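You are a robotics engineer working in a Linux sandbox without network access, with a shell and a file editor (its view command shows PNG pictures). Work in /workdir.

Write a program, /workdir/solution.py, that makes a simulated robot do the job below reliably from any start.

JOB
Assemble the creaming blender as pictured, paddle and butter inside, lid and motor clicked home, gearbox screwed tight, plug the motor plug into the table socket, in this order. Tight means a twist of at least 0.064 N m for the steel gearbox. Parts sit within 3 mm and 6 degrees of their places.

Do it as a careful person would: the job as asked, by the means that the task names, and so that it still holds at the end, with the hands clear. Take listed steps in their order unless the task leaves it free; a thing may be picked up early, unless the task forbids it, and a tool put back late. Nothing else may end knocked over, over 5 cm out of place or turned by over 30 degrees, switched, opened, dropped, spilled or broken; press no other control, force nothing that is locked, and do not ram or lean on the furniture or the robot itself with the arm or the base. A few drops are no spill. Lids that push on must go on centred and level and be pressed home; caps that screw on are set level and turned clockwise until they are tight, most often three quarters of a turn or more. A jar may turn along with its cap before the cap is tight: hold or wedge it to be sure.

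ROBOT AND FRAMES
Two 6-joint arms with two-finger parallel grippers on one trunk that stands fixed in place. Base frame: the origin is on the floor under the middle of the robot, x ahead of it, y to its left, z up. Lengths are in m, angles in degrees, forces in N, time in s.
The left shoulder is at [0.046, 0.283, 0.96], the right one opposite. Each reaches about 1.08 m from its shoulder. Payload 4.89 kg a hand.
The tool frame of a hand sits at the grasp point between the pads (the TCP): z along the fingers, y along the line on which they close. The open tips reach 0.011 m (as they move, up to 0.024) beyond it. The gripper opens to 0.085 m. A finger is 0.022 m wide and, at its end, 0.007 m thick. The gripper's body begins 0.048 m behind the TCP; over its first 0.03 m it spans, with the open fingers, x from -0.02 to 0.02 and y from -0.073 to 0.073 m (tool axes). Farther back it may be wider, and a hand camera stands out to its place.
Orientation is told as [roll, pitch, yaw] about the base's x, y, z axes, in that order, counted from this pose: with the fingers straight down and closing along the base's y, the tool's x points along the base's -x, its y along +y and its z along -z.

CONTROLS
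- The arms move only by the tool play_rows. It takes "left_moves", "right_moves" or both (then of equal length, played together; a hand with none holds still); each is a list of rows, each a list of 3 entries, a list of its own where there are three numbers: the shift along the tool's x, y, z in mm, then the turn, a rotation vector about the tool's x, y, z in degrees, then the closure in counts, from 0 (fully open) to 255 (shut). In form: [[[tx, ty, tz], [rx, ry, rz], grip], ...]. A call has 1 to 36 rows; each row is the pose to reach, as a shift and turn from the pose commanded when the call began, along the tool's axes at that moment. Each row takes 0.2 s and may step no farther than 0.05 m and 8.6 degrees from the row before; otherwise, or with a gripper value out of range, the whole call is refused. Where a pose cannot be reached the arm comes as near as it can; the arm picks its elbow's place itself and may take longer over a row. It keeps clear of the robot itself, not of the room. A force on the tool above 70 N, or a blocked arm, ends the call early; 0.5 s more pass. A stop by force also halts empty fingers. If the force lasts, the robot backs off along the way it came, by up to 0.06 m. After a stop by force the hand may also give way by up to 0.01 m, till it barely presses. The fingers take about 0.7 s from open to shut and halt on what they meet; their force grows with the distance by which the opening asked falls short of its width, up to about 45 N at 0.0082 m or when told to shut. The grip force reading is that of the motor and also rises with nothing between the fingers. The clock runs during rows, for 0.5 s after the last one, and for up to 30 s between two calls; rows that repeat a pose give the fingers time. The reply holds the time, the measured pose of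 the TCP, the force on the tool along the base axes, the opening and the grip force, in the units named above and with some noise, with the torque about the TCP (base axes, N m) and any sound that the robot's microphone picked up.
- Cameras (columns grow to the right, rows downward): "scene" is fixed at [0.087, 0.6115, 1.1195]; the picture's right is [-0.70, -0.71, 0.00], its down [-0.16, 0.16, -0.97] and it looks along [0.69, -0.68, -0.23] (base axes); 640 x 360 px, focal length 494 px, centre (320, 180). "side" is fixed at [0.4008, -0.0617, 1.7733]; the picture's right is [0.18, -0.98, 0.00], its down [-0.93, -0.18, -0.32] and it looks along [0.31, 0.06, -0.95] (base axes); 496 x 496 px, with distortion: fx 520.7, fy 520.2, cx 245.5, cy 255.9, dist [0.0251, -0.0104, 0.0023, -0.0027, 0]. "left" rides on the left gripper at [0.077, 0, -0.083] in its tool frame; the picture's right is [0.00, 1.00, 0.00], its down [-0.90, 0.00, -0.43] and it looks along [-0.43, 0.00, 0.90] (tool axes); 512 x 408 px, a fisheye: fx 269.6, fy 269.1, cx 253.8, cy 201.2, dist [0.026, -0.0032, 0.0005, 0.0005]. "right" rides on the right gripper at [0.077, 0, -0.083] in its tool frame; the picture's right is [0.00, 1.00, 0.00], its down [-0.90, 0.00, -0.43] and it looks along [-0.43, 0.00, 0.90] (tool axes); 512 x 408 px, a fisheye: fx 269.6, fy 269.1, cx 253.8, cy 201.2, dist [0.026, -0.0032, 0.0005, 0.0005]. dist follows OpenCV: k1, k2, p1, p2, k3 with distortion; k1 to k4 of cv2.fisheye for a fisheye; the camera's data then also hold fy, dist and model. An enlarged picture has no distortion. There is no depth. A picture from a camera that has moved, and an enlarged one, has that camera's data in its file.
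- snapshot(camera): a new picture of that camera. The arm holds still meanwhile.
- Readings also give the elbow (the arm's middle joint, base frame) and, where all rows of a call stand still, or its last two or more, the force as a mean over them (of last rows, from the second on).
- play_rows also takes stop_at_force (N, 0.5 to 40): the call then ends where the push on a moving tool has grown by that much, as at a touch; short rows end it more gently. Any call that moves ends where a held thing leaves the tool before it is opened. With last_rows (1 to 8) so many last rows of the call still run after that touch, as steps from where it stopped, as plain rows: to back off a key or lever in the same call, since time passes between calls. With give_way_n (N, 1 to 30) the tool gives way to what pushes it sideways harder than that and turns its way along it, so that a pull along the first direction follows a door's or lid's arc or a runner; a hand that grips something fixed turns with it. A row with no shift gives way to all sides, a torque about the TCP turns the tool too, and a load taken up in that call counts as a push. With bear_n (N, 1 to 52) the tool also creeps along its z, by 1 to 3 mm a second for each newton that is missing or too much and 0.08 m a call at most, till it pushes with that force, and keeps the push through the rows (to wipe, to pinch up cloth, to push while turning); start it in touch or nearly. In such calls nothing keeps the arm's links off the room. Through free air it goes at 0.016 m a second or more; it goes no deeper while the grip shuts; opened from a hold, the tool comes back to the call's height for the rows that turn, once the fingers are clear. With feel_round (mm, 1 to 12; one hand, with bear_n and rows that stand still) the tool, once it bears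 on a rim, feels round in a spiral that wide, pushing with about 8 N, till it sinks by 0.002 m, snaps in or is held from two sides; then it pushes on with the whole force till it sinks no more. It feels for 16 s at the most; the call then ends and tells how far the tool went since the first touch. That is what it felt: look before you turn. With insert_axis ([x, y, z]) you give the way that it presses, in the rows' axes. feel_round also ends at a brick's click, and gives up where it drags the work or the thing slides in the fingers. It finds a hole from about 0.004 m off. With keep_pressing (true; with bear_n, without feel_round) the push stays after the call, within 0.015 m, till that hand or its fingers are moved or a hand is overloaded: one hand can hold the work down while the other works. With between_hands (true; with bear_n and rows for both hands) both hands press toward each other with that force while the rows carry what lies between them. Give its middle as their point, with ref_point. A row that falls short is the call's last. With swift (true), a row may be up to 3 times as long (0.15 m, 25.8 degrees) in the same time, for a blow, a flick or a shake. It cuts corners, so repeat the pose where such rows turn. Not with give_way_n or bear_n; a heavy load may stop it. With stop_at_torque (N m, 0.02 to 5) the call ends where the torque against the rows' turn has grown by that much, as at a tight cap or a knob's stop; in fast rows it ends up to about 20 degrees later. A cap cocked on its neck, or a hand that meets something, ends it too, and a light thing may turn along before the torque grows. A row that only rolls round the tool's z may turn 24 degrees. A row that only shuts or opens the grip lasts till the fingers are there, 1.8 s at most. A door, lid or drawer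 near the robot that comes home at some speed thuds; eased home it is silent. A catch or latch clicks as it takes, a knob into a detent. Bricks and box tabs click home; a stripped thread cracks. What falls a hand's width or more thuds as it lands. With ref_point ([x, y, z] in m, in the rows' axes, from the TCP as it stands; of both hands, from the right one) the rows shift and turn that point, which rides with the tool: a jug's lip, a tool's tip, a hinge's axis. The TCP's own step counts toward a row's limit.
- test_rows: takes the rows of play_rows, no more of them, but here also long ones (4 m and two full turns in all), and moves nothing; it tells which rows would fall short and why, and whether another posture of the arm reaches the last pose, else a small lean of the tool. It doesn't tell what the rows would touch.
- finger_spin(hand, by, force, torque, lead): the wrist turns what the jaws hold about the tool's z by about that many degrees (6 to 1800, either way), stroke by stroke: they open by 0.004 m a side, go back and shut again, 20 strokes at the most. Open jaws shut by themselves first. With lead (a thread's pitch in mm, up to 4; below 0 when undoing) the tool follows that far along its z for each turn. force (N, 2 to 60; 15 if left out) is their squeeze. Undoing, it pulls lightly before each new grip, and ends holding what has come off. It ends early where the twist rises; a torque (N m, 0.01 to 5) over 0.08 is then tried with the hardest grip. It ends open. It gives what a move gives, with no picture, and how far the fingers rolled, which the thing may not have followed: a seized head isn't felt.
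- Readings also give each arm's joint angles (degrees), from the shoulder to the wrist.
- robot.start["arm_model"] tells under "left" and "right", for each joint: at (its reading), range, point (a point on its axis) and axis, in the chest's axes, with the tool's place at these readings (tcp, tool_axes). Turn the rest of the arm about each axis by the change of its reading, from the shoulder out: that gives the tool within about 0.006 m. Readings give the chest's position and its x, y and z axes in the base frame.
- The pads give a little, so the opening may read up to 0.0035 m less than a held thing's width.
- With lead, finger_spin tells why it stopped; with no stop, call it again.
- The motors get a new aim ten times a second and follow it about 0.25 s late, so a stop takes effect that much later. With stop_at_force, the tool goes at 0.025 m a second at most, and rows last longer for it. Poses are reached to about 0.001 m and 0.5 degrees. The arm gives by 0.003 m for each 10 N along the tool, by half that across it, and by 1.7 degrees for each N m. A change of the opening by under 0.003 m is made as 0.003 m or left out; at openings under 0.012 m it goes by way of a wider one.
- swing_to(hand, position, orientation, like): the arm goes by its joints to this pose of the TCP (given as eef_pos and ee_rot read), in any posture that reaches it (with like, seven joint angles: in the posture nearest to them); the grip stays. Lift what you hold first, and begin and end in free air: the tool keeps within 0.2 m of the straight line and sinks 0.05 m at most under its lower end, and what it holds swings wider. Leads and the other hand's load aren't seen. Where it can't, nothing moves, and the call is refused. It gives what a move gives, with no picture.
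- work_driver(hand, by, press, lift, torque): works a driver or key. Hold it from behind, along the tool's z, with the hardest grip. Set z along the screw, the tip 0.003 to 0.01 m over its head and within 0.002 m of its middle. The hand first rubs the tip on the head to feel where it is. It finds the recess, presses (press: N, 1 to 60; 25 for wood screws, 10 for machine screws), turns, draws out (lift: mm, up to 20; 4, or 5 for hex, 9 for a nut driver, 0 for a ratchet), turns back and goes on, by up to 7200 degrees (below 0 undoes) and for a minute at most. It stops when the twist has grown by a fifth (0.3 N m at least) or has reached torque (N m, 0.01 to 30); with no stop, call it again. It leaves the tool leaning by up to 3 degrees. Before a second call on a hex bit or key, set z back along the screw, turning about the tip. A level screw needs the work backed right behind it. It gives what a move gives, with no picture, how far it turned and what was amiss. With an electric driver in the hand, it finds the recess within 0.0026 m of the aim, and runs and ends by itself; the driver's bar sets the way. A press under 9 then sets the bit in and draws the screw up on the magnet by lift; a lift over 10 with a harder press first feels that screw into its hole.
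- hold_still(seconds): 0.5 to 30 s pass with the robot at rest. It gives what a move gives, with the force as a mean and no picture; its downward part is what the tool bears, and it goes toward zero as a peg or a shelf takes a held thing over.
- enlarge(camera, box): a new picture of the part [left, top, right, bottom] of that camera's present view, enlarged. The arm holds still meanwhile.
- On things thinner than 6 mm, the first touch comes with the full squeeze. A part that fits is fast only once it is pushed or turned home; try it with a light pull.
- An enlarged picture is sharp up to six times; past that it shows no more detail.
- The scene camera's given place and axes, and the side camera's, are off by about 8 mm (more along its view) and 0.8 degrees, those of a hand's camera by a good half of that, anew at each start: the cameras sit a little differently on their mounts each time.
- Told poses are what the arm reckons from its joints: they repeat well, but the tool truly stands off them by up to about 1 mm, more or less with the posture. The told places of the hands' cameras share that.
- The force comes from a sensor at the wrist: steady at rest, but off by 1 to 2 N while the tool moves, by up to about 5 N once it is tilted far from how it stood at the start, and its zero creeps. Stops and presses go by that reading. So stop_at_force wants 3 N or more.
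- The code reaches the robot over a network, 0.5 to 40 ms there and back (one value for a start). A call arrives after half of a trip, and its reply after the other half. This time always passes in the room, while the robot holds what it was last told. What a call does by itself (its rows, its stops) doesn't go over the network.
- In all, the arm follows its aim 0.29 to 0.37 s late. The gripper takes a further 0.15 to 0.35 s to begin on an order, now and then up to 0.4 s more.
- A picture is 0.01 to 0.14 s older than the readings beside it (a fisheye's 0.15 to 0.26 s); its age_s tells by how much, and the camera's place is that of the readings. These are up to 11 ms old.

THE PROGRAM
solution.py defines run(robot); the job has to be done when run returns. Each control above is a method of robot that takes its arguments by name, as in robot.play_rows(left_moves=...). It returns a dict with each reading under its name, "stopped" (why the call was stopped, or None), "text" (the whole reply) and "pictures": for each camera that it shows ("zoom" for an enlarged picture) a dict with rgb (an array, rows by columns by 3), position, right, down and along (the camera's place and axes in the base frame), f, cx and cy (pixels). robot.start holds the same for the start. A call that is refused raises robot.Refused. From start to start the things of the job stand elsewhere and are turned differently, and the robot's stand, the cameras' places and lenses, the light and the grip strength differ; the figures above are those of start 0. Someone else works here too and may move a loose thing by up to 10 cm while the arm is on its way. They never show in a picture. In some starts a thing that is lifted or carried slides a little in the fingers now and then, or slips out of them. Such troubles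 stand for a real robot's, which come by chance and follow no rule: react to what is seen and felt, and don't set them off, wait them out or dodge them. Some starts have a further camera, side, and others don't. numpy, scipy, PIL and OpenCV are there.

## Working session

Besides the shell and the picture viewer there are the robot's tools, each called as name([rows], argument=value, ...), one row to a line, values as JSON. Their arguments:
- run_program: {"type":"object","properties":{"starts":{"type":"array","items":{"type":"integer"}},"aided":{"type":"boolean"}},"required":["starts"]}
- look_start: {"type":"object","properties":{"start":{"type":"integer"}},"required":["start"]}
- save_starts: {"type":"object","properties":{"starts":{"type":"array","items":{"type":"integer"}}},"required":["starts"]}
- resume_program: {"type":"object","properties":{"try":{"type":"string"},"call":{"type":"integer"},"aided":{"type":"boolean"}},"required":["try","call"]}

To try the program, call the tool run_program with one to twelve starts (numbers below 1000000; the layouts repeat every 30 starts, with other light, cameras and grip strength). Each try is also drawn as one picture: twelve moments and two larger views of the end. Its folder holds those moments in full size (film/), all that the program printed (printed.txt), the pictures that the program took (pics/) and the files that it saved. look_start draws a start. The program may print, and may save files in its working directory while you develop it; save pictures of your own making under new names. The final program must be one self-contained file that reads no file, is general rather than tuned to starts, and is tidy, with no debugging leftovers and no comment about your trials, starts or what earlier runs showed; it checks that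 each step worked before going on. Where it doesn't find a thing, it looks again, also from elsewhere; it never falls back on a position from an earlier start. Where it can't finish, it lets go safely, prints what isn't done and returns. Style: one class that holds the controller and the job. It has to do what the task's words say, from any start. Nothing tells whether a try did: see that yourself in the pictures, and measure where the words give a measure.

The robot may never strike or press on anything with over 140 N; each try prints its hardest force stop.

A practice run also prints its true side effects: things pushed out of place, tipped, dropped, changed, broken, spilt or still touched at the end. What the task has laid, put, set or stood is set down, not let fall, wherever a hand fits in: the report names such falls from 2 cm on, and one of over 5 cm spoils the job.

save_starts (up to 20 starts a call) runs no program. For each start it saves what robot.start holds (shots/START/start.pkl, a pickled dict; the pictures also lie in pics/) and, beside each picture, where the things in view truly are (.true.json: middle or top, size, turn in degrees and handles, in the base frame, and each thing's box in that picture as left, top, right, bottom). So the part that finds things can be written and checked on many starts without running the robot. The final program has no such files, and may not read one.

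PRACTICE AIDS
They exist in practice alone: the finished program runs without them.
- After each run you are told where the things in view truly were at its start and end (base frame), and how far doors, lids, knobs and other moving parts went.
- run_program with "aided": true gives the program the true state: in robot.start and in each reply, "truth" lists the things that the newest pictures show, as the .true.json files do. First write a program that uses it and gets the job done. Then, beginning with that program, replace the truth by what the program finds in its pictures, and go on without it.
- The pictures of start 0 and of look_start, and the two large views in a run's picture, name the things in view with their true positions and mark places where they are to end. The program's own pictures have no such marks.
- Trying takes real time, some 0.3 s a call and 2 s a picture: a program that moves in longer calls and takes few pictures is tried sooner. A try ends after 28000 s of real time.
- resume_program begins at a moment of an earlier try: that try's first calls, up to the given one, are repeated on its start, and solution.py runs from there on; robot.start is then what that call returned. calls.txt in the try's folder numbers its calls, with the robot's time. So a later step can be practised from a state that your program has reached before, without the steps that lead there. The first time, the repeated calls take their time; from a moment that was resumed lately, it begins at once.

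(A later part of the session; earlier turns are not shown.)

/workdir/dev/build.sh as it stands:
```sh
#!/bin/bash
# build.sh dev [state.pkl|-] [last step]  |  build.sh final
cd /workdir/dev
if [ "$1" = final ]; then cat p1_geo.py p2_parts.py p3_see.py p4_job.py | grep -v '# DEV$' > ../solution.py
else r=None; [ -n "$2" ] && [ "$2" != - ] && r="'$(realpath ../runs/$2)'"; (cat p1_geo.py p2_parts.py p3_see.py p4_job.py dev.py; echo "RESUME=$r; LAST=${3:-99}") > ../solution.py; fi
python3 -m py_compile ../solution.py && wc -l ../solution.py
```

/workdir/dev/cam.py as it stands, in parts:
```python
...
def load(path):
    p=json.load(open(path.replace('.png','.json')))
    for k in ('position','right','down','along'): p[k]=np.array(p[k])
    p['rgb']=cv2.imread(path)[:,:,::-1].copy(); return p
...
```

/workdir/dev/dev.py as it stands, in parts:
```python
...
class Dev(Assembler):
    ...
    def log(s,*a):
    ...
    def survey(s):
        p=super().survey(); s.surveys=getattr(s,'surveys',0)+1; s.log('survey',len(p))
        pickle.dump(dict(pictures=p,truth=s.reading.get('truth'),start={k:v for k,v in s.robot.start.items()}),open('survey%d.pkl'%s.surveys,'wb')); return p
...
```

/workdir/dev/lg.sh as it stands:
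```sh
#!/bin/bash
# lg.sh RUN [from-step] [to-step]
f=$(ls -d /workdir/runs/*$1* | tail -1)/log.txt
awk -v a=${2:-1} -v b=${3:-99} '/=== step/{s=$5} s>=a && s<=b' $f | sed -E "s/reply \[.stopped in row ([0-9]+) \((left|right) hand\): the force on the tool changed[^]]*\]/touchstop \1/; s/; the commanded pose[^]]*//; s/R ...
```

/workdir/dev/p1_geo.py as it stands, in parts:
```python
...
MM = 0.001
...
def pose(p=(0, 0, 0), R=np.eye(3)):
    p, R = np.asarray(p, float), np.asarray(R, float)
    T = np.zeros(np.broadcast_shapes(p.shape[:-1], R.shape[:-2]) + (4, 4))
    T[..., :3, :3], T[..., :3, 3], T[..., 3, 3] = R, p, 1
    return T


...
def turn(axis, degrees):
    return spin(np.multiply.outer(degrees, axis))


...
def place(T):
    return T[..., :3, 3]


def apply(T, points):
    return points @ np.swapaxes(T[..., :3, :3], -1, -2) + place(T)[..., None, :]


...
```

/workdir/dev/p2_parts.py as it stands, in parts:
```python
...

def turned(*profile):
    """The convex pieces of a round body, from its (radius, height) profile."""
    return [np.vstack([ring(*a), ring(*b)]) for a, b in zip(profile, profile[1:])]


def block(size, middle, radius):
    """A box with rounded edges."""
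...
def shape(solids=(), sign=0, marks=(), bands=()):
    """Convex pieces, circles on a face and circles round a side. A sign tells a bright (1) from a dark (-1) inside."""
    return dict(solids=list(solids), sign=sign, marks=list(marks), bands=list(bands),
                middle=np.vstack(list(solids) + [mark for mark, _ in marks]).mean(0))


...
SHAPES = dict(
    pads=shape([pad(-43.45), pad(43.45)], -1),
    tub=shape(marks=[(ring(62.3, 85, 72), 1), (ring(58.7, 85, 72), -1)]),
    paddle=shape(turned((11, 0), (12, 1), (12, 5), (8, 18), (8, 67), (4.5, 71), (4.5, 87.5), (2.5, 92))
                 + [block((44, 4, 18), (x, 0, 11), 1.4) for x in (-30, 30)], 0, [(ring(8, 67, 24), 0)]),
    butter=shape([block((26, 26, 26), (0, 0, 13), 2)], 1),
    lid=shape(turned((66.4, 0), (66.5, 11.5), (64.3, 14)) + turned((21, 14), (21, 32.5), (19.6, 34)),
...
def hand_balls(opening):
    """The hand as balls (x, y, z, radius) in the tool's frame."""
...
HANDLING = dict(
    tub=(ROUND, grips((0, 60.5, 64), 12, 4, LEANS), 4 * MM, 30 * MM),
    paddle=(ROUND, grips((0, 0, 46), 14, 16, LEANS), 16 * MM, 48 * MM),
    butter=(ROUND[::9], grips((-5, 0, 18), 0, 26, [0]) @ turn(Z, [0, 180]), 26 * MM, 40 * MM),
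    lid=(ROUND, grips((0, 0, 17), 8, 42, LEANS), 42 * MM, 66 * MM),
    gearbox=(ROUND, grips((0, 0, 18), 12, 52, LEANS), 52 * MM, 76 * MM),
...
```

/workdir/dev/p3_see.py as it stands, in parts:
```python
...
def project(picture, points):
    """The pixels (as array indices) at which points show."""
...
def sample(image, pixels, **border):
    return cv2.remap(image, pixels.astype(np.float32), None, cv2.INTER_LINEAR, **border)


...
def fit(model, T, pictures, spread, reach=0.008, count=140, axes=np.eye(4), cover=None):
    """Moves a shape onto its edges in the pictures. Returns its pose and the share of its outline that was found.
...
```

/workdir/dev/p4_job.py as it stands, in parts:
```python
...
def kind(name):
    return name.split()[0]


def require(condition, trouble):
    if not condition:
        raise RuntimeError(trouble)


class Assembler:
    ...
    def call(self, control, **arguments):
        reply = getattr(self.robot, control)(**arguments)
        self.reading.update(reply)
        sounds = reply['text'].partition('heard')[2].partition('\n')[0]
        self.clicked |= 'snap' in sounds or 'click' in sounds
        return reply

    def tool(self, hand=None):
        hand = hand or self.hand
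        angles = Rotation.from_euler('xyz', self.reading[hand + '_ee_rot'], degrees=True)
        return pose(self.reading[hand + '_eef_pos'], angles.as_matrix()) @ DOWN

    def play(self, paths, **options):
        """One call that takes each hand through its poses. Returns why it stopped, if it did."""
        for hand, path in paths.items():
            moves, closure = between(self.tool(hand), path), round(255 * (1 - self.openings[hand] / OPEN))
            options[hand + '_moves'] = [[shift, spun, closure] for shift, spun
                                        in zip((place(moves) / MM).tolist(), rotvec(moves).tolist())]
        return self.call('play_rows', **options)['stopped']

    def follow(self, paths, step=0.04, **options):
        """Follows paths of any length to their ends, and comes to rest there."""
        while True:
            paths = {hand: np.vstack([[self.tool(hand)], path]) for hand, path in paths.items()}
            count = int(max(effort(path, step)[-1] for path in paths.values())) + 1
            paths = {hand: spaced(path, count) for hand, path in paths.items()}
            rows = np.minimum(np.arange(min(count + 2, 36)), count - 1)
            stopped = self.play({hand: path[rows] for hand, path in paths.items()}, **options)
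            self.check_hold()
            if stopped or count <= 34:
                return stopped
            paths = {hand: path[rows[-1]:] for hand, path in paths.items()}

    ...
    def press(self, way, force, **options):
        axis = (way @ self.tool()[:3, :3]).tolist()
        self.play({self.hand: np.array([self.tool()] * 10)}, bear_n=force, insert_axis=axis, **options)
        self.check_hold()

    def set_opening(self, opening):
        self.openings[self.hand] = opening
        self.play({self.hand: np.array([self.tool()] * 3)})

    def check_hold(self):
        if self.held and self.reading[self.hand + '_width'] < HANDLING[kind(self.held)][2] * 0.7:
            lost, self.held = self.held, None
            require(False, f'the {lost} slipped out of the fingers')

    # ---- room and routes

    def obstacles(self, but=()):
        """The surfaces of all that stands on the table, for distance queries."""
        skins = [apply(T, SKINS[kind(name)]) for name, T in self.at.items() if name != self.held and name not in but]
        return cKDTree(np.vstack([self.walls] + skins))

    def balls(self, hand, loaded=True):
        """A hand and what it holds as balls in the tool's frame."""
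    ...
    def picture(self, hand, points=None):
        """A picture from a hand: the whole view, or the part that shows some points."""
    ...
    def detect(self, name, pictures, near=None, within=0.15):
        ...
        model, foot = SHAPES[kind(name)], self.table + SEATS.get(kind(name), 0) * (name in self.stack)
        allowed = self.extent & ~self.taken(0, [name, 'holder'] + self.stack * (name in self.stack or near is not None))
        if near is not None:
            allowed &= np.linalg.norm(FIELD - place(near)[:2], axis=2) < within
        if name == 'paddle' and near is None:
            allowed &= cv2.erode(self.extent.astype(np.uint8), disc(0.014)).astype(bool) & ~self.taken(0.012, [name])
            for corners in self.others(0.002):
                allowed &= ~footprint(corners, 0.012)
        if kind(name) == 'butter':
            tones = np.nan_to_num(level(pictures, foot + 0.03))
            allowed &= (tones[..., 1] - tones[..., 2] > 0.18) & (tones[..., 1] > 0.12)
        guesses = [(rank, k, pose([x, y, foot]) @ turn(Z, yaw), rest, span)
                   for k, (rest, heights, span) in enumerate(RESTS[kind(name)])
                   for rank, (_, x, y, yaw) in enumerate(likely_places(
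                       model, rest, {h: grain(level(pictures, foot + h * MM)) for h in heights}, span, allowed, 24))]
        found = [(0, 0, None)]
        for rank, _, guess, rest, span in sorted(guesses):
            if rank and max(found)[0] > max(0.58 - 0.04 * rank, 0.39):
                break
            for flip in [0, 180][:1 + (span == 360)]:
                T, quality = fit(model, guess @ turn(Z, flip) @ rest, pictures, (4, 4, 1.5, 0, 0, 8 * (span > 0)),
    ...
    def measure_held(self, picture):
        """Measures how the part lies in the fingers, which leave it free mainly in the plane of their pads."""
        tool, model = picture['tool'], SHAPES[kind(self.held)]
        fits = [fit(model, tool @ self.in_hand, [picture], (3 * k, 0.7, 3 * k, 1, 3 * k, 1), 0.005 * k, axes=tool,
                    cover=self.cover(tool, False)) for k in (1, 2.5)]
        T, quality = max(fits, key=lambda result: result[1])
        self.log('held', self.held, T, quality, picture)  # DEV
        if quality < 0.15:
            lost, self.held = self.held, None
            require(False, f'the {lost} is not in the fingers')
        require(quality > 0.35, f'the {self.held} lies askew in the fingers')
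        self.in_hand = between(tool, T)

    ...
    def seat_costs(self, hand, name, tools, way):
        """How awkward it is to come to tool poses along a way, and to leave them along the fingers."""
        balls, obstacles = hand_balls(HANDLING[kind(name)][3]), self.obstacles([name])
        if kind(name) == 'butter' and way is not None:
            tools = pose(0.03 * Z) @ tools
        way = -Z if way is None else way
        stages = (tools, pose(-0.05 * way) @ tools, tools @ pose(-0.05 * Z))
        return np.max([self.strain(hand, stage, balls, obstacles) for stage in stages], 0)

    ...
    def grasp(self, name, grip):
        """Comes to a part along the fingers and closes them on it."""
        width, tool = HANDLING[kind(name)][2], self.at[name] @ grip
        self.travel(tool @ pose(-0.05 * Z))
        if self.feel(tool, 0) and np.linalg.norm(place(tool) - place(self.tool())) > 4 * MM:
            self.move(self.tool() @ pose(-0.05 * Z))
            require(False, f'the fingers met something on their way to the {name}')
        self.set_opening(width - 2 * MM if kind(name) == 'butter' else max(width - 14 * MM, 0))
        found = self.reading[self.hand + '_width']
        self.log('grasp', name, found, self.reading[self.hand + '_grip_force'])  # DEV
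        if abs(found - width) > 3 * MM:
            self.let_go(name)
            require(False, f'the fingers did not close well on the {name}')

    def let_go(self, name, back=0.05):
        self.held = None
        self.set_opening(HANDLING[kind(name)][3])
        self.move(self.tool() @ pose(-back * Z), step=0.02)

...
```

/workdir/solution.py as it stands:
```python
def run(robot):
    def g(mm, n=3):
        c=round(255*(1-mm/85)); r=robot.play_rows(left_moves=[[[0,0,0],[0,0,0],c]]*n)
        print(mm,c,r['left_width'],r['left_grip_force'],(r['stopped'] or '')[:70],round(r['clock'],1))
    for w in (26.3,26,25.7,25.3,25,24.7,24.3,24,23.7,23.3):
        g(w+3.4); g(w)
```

```bash
cd /workdir
dev/build.sh dev; dev/lg.sh 012_start64 6 6 | grep -v detect; echo; dev/lg.sh 012_start66 5 6 | grep -v 'detect [^g]'; echo;  dev/lg.sh 012_start65 5 5 | grep -v 'detect [^l]' | head -30;  dev/lg.sh 012_start65 1 1
```

```text
1317 ../solution.py
#189 === step 6 set the gearbox on
#189 grip gearbox 1.5 ('left', ([10., 78., 21., 112., 75., -48.]), 20)
#191 measure gearbox q 0.71 moved [-0.2 -0.9 0.3] [0. 0 0.] ERR [0.9 -0.6 0.1] tilt 0.0/0
#194 grasp gearbox 0.0524 35.4
#195 reply ['stopped in row 5 (left hand): the held thing left the tool] [-0.6, -0.1, -0.3]
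#195 !!! ('the left hand was stopped: stopped in row 5 (left hand): the held thing left the tool
#197 measure lid q 0.60 moved [-0.1 -1.6 0. ] [0. 0 0.] ERR [0.9 -0.1 -0.4] tilt 0.0/0
#199 held gearbox q 0.15 moved [2.5 0.3 1.8] [0.1 0.1 0 ] ERR [-174.3 38.9 120.7] tilt 0.2/0
#199 !!! ('the gearbox lies askew in the fingers')
#201 held gearbox q 0.28 moved [-3.7 -0.7 -4.5] [-0.2 -0.3 0. ] ERR [2.3 -1.6 45.9] tilt 0.3/0
#203 touchstop 4 [-0.1, -0.5, 0.1]
#224 survey 12
#224 grip gearbox 1.48 ('left', ([10., 78., 21., 112., 75., -48.]), 20)
#226 measure gearbox q 0.72 moved [-0.2 -0.8 -0.4] [0. 0 0.] ERR [0.9 -0.5 -0.5] tilt 0.0/0
#229 grasp gearbox 0.0524 36.0
#231 reply ['heard: thud', 'stopped in row 6 (left hand): the held thing left the tool] [0.0, -0.1, -1.0]
#231 !!! ('the left hand was stopped: stopped in row 6 (left hand): the held thing left the tool
#233 measure lid q 0.59 moved [-0.2 -1.1 -0.6] [0. 0 0.] ERR [0.9 -0.1 -1.1] tilt 0.0/0
#235 held gearbox q 0.15 moved [2.8 0. 1.9] [-0.2 -0.6 0.1] ERR [-205.5 -4.8 120.1] tilt 0.6/0
#235 !!! ('the gearbox lies askew in the fingers')
#237 held gearbox q 0.21 moved [-9.8 0 0.6] [-0.1 -1.7 0. ] ERR [-25.2 -51.3 42.4] tilt 1.8/0
#261 survey 12
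#261 grip gearbox 1.7 ('left', ([10., 80., 20., 119., 90., -0.]), 20)
#263 measure gearbox q 0.71 moved [0.3 0 0.3] [0. 0. -0.] ERR [0.5 0.2 0.3] tilt 0.0/0
#266 grasp gearbox 0.052 35.9
#269 measure lid q 0.62 moved [0.3 0.5 -0.4] [0. 0 0.] ERR [1.4 1.2 -1.2] tilt 0.0/0
#271 held gearbox q 0.61 moved [0.4 0.6 0.1] [-0.2 0.3 0.1] ERR [0.1 0.1 -0.3] tilt 0.5/0
#274 touchstop 16 [-1.9, -0.1, -0.6]
#274 touch gearbox 4.8
#278 measure gearbox q 0.73 moved [-1. -0.1 1.8] [0. 0. -0.] ERR [0.4 1.1 0.6] tilt 0.0/0

#72 === step 5 click the lid on
#72 grip lid 0.82 ('left', ([5., 69., 37., 116., 89., -5.]), 10)
#74 measure lid q 0.52 moved [2.2 -0.3 0.8] [0. 0. 0.] ERR [1.6 -0.4 -0.7] tilt 0.0/0
#77 grasp lid 0.0415 36.1
#80 measure tub q 0.87 moved [-1.7 -2.1 -0.6] [0. 0 0.] ERR [1. -0.1 0.1] tilt 0.0/0
#82 held lid q 0.66 moved [0.7 0.1 0.8] [0.2 0.6 -0.1] ERR [0.8 -0.3 -0.7] tilt 0.7/1
#85 touchstop 17 [0.1, 0.5, 0.5]
#85 touch lid 0.8
#86 reply ['heard: snap'] [-5.4, 3.1, 25.1]
#86 press 26 -0.7 True
#90 measure lid q 0.57 moved [0.5 -0.4 -0.1] [0. 0. -0.] ERR [1.5 -0.5 -0.5] tilt 0.0/0
#90 === step 6 set the gearbox on
#90 grip gearbox 2.81 ('right', ([15., 78., 33., 150., 80., -12.]), 40)
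#93 measure gearbox q 0.63 moved [0.8 0.3 1.4] [0 0. -0.] ERR [0.4 0.3 0.8] tilt 0.0/0
#96 grasp gearbox 0.0527 35.9
#97 reply ['stopped in row 6 (right hand): the held thing left the tool] [0.8, 0.0, 0.8]
#97 !!! ('the right hand was stopped: stopped in row 6 (right hand): the held thing left the tool
#99 measure lid q 0.61 moved [0.6 0.2 -0.1] [0 0. -0.] ERR [1.6 0.1 -0.5] tilt 0.0/0
#101 held gearbox q 0.28 moved [-7.8 -0.1 4.3] [-0.2 7.3 0.2] ERR [-199.2 19.1 125.1] tilt 7.4/0
#101 !!! ('the gearbox lies askew in the fingers')
#103 held gearbox q 0.13 moved [4.2 0.5 0.5] [0. -4.6 0 ] ERR [-36. -2.9 37.9] tilt 4.6/0
#122 survey 12
#122 detect gearbox [0.47 0.29 0.19]
#122 grip gearbox inf None
#122 !!! ('no grip on the gearbox is within reach')
#141 survey 12
#141 detect gearbox [0.46 0.29 0.2 ]
#141 grip gearbox inf None
#141 !!! ('no grip on the gearbox is within reach')
#141 end

#131 === step 5 click the lid on
#131 grip lid 0.72 ('left', ([4., 57., 59., 116., 90., 4.]), 0)
#133 measure lid q 0.58 moved [0.6 -0.2 -0.3] [0. 0 -0.] ERR [1.7 0.3 -1.8] tilt 0.0/0
#136 grasp lid 0.0416 35.8
#138 reply ['stopped in row 8 (left hand): the held thing left the tool] [1.0, 1.1, -0.2]
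#138 !!! ('the lid slipped out of the fingers')
#157 survey 12
#157 detect lid [0.15 0.15 0.13 0.15 0.15 0.18 0.12 0.13 0.14 0.07 0.14 0.11 0.11 0.19 0.1 0.1 0.12 0.22 0.15 0.16 0.13 0.12 0.15 0.15]
#157 grip lid 0.72 ('left', ([4., 57., 59., 116., 90., 4.]), 0)
#159 measure lid q 0.01 moved [-0.3 0.5 -0.1] [0. 0. -0.] ERR [-115.6 177.8 -1.9] tilt 0.0/180
#160 detect lid [0.12 0.1 0.09 0.11 0.08 0.05 0.06 0.04 0.11 0.08 0.22 0.05 0.16 0.12 0.08 0.04 0.14 0.05 0.16 0.07 0.12 0.04 0.05 0.03]
#179 survey 12
#179 detect lid [0.16 0.15 0.14 0.14 0.18 0.16 0.12 0.08 0.12 0.12 0.15 0.11 0.13 0.14 0.11 0.19 0.12 0.12 0.14 0.17 0.13 0.15 0.16 0.15]
#179 !!! ('the lid was not found')
#198 survey 12
#198 detect lid [0.15 0.14 0.14 0.15 0.15 0.12 0.17 0.14 0.07 0.15 0.12 0.11 0.11 0.16 0.21 0.15 0.17 0.11 0.15 0.12 0.13 0.11 0.15 0.09]
#198 grip lid 0.72 ('left', ([4., 57., 59., 116., 90., 4.]), 0)
#200 measure lid q 0.00 moved [-0.5 0.3 0 ] [0. 0. 0.] ERR [-115.8 177.5 -1.9] tilt 0.0/180
#201 detect lid [0.15 0.09 0.08 0.08 0.08 0.06 0.05 0.05 0.17 0.09 0.05 0.08 0.09 0.17 0.15 0.07 0.14 0.08 0.05 0.12 0.05 0.04 0.06 0.06]
#220 survey 12
#220 detect lid [0.16 0.14 0.14 0.15 0.15 0.17 0.12 0.12 0.08 0.14 0.12 0.11 0.13 0.11 0.13 0.12 0.11 0.13 0.19 0.15 0.15 0.15 0.13 0.16]
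#220 !!! ('the lid was not found')
#239 survey 12
#239 detect lid [0.15 0.14 0.15 0.14 0.14 0.17 0.12 0.11 0.08 0.14 0.11 0.15 0.11 0.16 0.2 0.12 0.1 0.12 0.14 0.16 0.15 0.12 0.11 0.14]
#239 grip lid 0.72 ('left', ([4., 57., 59., 116., 90., 4.]), 0)
#241 measure lid q 0.01 moved [-0.5 0.9 -0.1] [0. 0. -0.] ERR [-115.7 178.2 -1.9] tilt 0.0/180
#242 detect lid [0.12 0.16 0.08 0.14 0.08 0.06 0.06 0.05 0.08 0.08 0.11 0.12 0.04 0.05 0.15 0.07 0.16 0.04 0.04 0.13 0.05 0.08 0.04 0.12]
#261 survey 12
#261 detect lid [0.15 0.13 0.15 0.15 0.15 0.18 0.12 0.13 0.12 0.07 0.14 0.11 0.11 0.2 0.11 0.14 0.15 0.16 0.11 0.15 0.18 0.13 0.14 0.11]
#261 !!! ('the lid was not found')
#19 === step 1 make room
#19 grip tub 2.02 ('left', ([15., 64., 39., 111., 97., 45.]), 10)
#21 measure tub q 0.75 moved [0.4 0.8 0.7] [0 0 -0.] ERR [0.1 0.8 -0.5] tilt 0.0/0
#24 grasp tub 0.0045 33.3
#27 held tub q 0.51 moved [-1.2 0.6 0.4] [0.3 0.2 -0.1] ERR [0.9 -0.9 -1.5] tilt 0.5/1
#30 touchstop 9 [0.3, 0.4, -1.5]
```

```bash
cd /workdir/dev; python3 - <<'E'
s=open('p2_parts.py').read()
s=s.replace("butter=shape([block((26, 26, 26), (0, 0, 13), 2)], 1),","butter=shape([block((26, 26, 26), (0, 0, 13), 2)], 1, [(square(12.4, 25.4), 0)]),")
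s=s.replace('''def turned(''','''def square(half, z):
    side = np.c_[np.full(12, half), np.linspace(-0.8, 0.8, 12) * half, np.full(12, z)] * MM
    return apply(turn(Z, [0, 90, 180, 270]), side).reshape(-1, 3)


def turned(''')
s=s.replace("26 * MM, 40 * MM),","26 * MM, 38 * MM),")
open('p2_parts.py','w').write(s)
s=open('p4_job.py').read()
s=s.replace('''        return self.call('play_rows', **options)['stopped']
''','''        stopped = self.call('play_rows', **options)['stopped']
        if self.held:
            width = HANDLING[kind(self.held)][2]
            self.check_hold('left the tool' not in (stopped or '')
                            and self.reading[self.hand + '_width'] > max(width - 7 * MM, width / 2))
        return stopped
''')
s=s.replace("            self.check_hold()\n            if stopped or","            if stopped or")
s=s.replace("insert_axis=axis, **options)\n        self.check_hold()\n","insert_axis=axis, **options)\n")
a=s.index("    def check_hold"); b=s.index("    # ---- room and routes")
s=s[:a]+'''    def check_hold(self, holds):
        if not holds:
            lost, self.held = self.held, None
            require(False, f'the {lost} slipped out of the fingers')

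'''+s[b:]
a=s.index("        fits = [fit(model, tool @ self.in_hand"); b=s.index("        require(quality > 0.35, f'the {self.held} lies askew")
s=s[:a]+'''        fits = [fit(model, tool @ self.in_hand, [picture], (3 * k, 0.7, 3 * k, 1, 3 * k, 1), 0.005 * k, axes=tool,
                    cover=self.cover(tool, False)) for k in (1, 2.5)]
        T, quality = fits[int(fits[1][1] > fits[0][1] + 0.06)]
        self.log('held', self.held, T, quality, picture)  # DEV
        if kind(self.held) == 'butter':
            _, green, blue = sample(picture['rgb'], project(picture, apply(T, model['middle'][None, None])))[0, 0]
            self.check_hold(green > 1.25 * blue)
'''+s[b:]
a=s.index("        self.set_opening(width - 2 * MM if"); b=s.index("        found = self.reading[self.hand + '_width']")
s=s[:a]+'''        if kind(name) == 'butter':
            self.pinch(width)
        else:
            self.set_opening(max(width - 14 * MM, 0))
'''+s[b:]
s=s.replace('''    def let_go(''','''    def pinch(self, width):
        """Closes on something soft in short steps, just until the fingers feel it."""
        for squeeze in (1 * MM, 1.35 * MM):
            self.set_opening(width - squeeze + 3.4 * MM)
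            self.set_opening(width - squeeze)
            if self.reading[self.hand + '_grip_force'] > 1:
                break

    def let_go(''')
s=s.replace('''        balls, obstacles = hand_balls(HANDLING[kind(name)][3]), self.obstacles([name])
        if kind(name) == 'butter' and way is not None:
            tools = pose(0.03 * Z) @ tools
''','''        balls, obstacles = hand_balls(HANDLING[kind(name)][3]), self.obstacles([name])
        if kind(name) == 'butter' and way is not None:
            tools, balls = pose(0.035 * Z) @ tools, hand_balls(31 * MM)
''')
open('p4_job.py','w').write(s)
s=open('dev.py').read()
s=s.replace("        return r\n","        if control=='play_rows' and 'left the tool' in r['text']: s.log('   DROP',s.held,np.round(place(s.tool()),3))\n        return r\n")
open('dev.py','w').write(s)
E
./build.sh dev; cat > t10.py <<'E'
import sys; exec(open('/workdir/solution.py').read())
import glob
for run in sorted(glob.glob('/workdir/runs/01[12]*')):
    for l in pickle.load(open(run+'/looks.pkl','rb')):
        if kind(l['name'])!='butter' or not l['truth']: continue
        pic=l['pic']; tool=pic['tool']; m=SHAPES['butter']
        err=lambda T: np.round((apply(T,np.array([[0,0,.013]]))[0]-l['truth']['centre'])*1e3,1)
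        if l['what']=='held':
            fits=[fit(m,l['old'],[pic],(3*k,.7,3*k,1,3*k,1),.005*k,axes=tool,cover=l['cover']) for k in (1,2.5)]
            print(run[-2:],l['call'],'old',err(l['old']),*[(err(T),round(q,2)) for T,q in fits], sample(pic['rgb'],project(pic,apply(fits[0][0],m['middle'][None,None])))[0,0])
E
cd /tmp; python3 /workdir/dev/t10.py | sed 's/array//g; s/  */ /g' | head -60
```

```text
1337 ../solution.py
60 46 old [ 0.2 0. -0.7] (([ 1.3, 0.2, -1.1]), 0.62) (([ 1.3, 0.2, -1.2]), 0.64) [99 73 34]
60 63 old [ 0.2 0.4 -0.7] (([ 0.6, 0.5, -1.5]), 0.71) (([ 0.7, 0.6, -1.6]), 0.74) [110 82 39]
61 49 old [ 151. -157.8 101.7] (([ 151.7, -158.2, 101.1]), 0.19) (([ 154. , -163.4, 104.5]), 0.21) [144 125 112]
61 53 old [ 151. -158.1 101.5] (([ 150.3, -157.5, 100. ]), 0.12) (([ 154. , -163.2, 104.4]), 0.25) [143 124 110]
61 56 old [ 1.5 -0.5 39.9] (([ 3.6, -1.2, 33.2]), 0.23) (([ 5.7, -12.5, 37.2]), 0.23) [ 94 103 71]
61 90 old [-0.5 0.5 0.3] (([-0.9, -1.6, 0.9]), 0.57) (([-0.9, -1.7, 0.9]), 0.6) [152 112 58]
61 92 old [-1. -1.2 0. ] (([-1.1, -0.6, -0.4]), 0.51) (([-1.9, 3.3, -3.7]), 0.56) [153 114 58]
61 94 old [-2. 3.9 -4.3] (([-0.6, -1.3, 1. ]), 0.64) (([-0.6, -1.4, 1.1]), 0.66) [159 117 61]
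61 96 old [-1.4 -2. 1.2] (([-1.4, -2.4, 1.7]), 0.53) (([-2.5, 3.1, -3.2]), 0.56) [150 111 56]
61 132 old [ 0.9 -2.2 0.4] (([ 3. , -6.7, -8.5]), 0.63) (([ 3.2, -7.6, -9.4]), 0.68) [179 137 66]
61 134 old [ 2.6 -6.8 -8.5] (([ 2.9, -7.2, -9. ]), 0.65) (([ 3. , -7.9, -9.5]), 0.67) [194 149 73]
62 46 old [ -76.7 -161.5 101.7] (([ -76.1, -158.8, 106.8]), 0.29) (([ -76.5, -159.7, 107.9]), 0.31) [153 141 131]
62 50 old [ -76.2 -161. 101.1] (([ -76. , -158.5, 105.5]), 0.29) (([ -76.5, -160. , 107. ]), 0.28) [162 150 138]
62 52 old [ 0.3 2.2 39.1] (([ 1.2, 3.4, 39.8]), 0.15) (([ 2.8, 5.4, 44.4]), 0.32) [82 65 29]
62 86 old [ 0.2 1.2 -1. ] (([-0.3, 0.1, -2. ]), 0.74) (([-0.4, 0.1, -2.1]), 0.75) [156 121 57]
62 104 old [18.4 52.4 98.7] (([ 19.5, 56.3, 101.6]), 0.29) (([ 19.3, 55.7, 102.8]), 0.31) [168 154 144]
62 108 old [18.7 52.9 97.8] (([ 19.5, 56.1, 101.9]), 0.31) (([ 19.4, 56.1, 102.1]), 0.32) [156 145 135]
62 111 old [-0.4 0.9 38.6] (([ 0.9, 1.1, 37.7]), 0.18) (([-2.1, -0.9, 37.6]), 0.16) [108 95 85]
62 145 old [18.6 52.5 97.7] (([ 19.3, 56.4, 101.3]), 0.3) (([ 19.1, 55.3, 103. ]), 0.3) [157 145 134]
62 149 old [18.3 52.1 97.8] (([19. , 55.4, 99.3]), 0.24) (([ 19.1, 55.8, 101.8]), 0.31) [181 167 156]
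62 151 old [ 1.4 1.9 38.1] (([ 3.7, 4.9, 39.6]), 0.37) (([ 2.8, 4. , 40.9]), 0.37) [129 160 136]
62 186 old [18. 52.9 96.9] (([19. , 57. , 99.2]), 0.28) (([ 19.1, 57.2, 101.2]), 0.32) [150 140 128]
62 189 old [-1.8 1.1 38.6] (([-3.1, 0.5, 37.8]), 0.15) (([-4. , -0.9, 36.2]), 0.19) [113 100 89]
63 48 old [ 109. -210.8 101.4] (([ 106.1, -212.7, 95.9]), 0.25) (([ 107.8, -210.7, 84.2]), 0.36) [150 141 133]
63 50 old [ 109.6 -211. 101. ] (([ 109.7, -210.9, 101.2]), 0.33) (([ 109.2, -211. , 101.6]), 0.34) [131 125 118]
63 52 old [ 109.1 -210.2 102.2] (([ 105.3, -210.8, 102.6]), 0.3) (([ 104.1, -211.1, 104. ]), 0.33) [137 127 120]
63 56 old [ 108.4 -210.6 102.1] (([ 104.9, -211.2, 102.4]), 0.3) (([ 103.7, -211.5, 103.7]), 0.33) [146 139 129]
63 58 old [ 0.3 -0.3 40. ] (([ 0.5, -0.5, 40.4]), 0.23) (([ 1.5, -6.4, 40.5]), 0.34) [ 89 113 89]
63 92 old [ 109.2 -210.8 100.4] (([ 107.7, -211.9, 97.2]), 0.14) (([ 105.4, -211.1, 86.9]), 0.34) [147 141 133]
63 94 old [ 109. -210.7 101.1] (([ 110.7, -210.6, 101.6]), 0.34) (([ 110.2, -210.7, 101.8]), 0.35) [142 135 127]
63 96 old [ 109.6 -210.5 101.7] (([ 105.6, -210.9, 102.2]), 0.32) (([ 104.3, -211.2, 103.5]), 0.35) [133 127 119]
63 98 old [ 109.6 -210.6 101.7] (([ 104.8, -211.8, 102.1]), 0.26) (([ 103.4, -212. , 103.6]), 0.28) [152 142 133]
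63 102 old [ 109.2 -210.8 102.2] (([ 104.8, -211.6, 102.3]), 0.27) (([ 103.3, -211.9, 104. ]), 0.29) [156 149 137]
63 104 old [-0.8 0.3 39. ] (([-1.7, 4.6, 38.6]), 0.21) (([-1.8, 5.2, 38.6]), 0.24) [240 192 96]
63 138 old [ 109. -210.5 101. ] (([ 105.6, -211.7, 97. ]), 0.15) (([ 102.4, -211.6, 91.5]), 0.28) [153 144 135]
63 140 old [ 101.4 -205.2 104. ] (([ 102.9, -204.6, 104.6]), 0.15) (([ 107.7, -203.8, 106.2]), 0.33) [113 121 110]
63 142 old [ 108.4 -208.7 101.8] (([ 108.1, -209.2, 102.6]), 0.34) (([ 107.4, -209.6, 104.2]), 0.36) [129 123 116]
64 84 old [ 93.1 -122.3 102.6] (([ 93.3, -123.4, 101.1]), 0.12) (([ 92.9, -126.1, 106.8]), 0.1) [96 87 77]
64 113 old [ 95.5 -123.5 101.7] (([ 95.9, -124.7, 99.3]), 0.15) (([ 94.3, -122.9, 100.4]), 0.14) [90 83 73]
64 142 old [ 0.3 -0.2 1.2] (([ 0.1, -1.4, -1.5]), 0.58) (([ 0.1, -1.5, -1.6]), 0.57) [86 63 26]
64 144 old [-0.5 -5.5 -9.7] (([-0.5, -5.7, -8.7]), 0.53) (([-0.5, -5.7, -8.6]), 0.55) [87 63 28]
64 161 old [ 0.2 2.3 -0.3] (([-0.5, 6.6, -8.1]), 0.63) (([-0.4, 8. , -9.7]), 0.67) [93 66 33]
64 163 old [-0.5 6.7 -8.4] (([ -0.5, 7.8, -10. ]), 0.7) (([ -0.4, 8.1, -10.4]), 0.71) [92 67 31]
65 59 old [ 74.3 -189.2 100.5] (([ 75.5, -189.1, 98.7]), 0.05) (([ 79.6, -188.4, 88.8]), 0.28) [109 100 88]
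65 63 old [ 74.6 -189.3 100.8] (([ 76.2, -189.3, 100.8]), 0.06) (([ 80.2, -188.4, 89.1]), 0.28) [118 108 95]
65 65 old [-0.8 -1.5 39.2] (([-0.7, -3.1, 43.3]), 0.24) (([-0.8, -4.5, 45.7]), 0.33) [152 116 53]
65 99 old [-0.4 -0.1 -0.4] (([ 2.3, 0.3, -4.4]), 0.5) (([ 2.1, 0.3, -3. ]), 0.57) [170 134 62]
65 101 old [ 2.6 0.8 -5. ] (([ 1.9, 0.7, -3.2]), 0.54) (([ 2.7, 0.8, -5.1]), 0.54) [171 133 61]
65 118 old [2.7 0. 0.1] (([ 3. , 0.3, -1.4]), 0.47) (([ 10. , 0.3, -13.3]), 0.64) [151 117 56]
65 120 old [ 5.7 1. -10.6] (([ 5.6, 0.7, -10.1]), 0.56) (([ 8.5, 0.2, -14. ]), 0.59) [142 109 50]
65 122 old [ 5.4 0.9 -10.1] (([ 4.7, 1. , -9.8]), 0.56) (([ 8. , 0.4, -14.6]), 0.6) [152 118 55]
65 124 old [ 5.2 0.5 -9.3] (([ 5.3, 0.6, -9.1]), 0.54) (([ 5.9, 0.7, -7.5]), 0.57) [152 118 55]
66 46 old [1.6 0.8 0.8] (([ 1.5, 0.5, -0.8]), 0.57) (([ 1.5, 0.5, -0.8]), 0.56) [114 88 43]
66 48 old [ 4.6 1.9 -6.2] (([ 1.4, 0.9, -0.8]), 0.51) (([ 1.2, 0.8, -0.5]), 0.55) [107 82 40]
66 65 old [-0.4 0.2 1.1] (([-0.6, 0.5, 0.3]), 0.62) (([-0.6, 0.5, 0.3]), 0.63) [109 82 41]
```

```bash
cd /workdir/dev; python3 - <<'E'
s=open('p4_job.py').read()
s=s.replace("green > 1.25 * blue","green > 1.45 * blue")
s=s.replace('''        fits = [fit(model, tool @ self.in_hand, [picture], (3 * k, 0.7, 3 * k, 1, 3 * k, 1), 0.005 * k, axes=tool,
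''','''        aside = 0.4 if kind(self.held) == 'butter' else 3
        fits = [fit(model, tool @ self.in_hand, [picture], (aside * k, 0.7, 3 * k, 1, 3 * k, 1), 0.005 * k, axes=tool,
''')
open('p4_job.py','w').write(s)
s=open('dev.py').read()
s=s.replace("s.log('survey',len(p))","s.log('survey',len(p),s.robot.start['left_grip_force'])")
open('dev.py','w').write(s)
E
sed -i "s/,s.robot.start\['left_grip_force'\]//" dev.py; ./build.sh dev
```

```text
1338 ../solution.py
```

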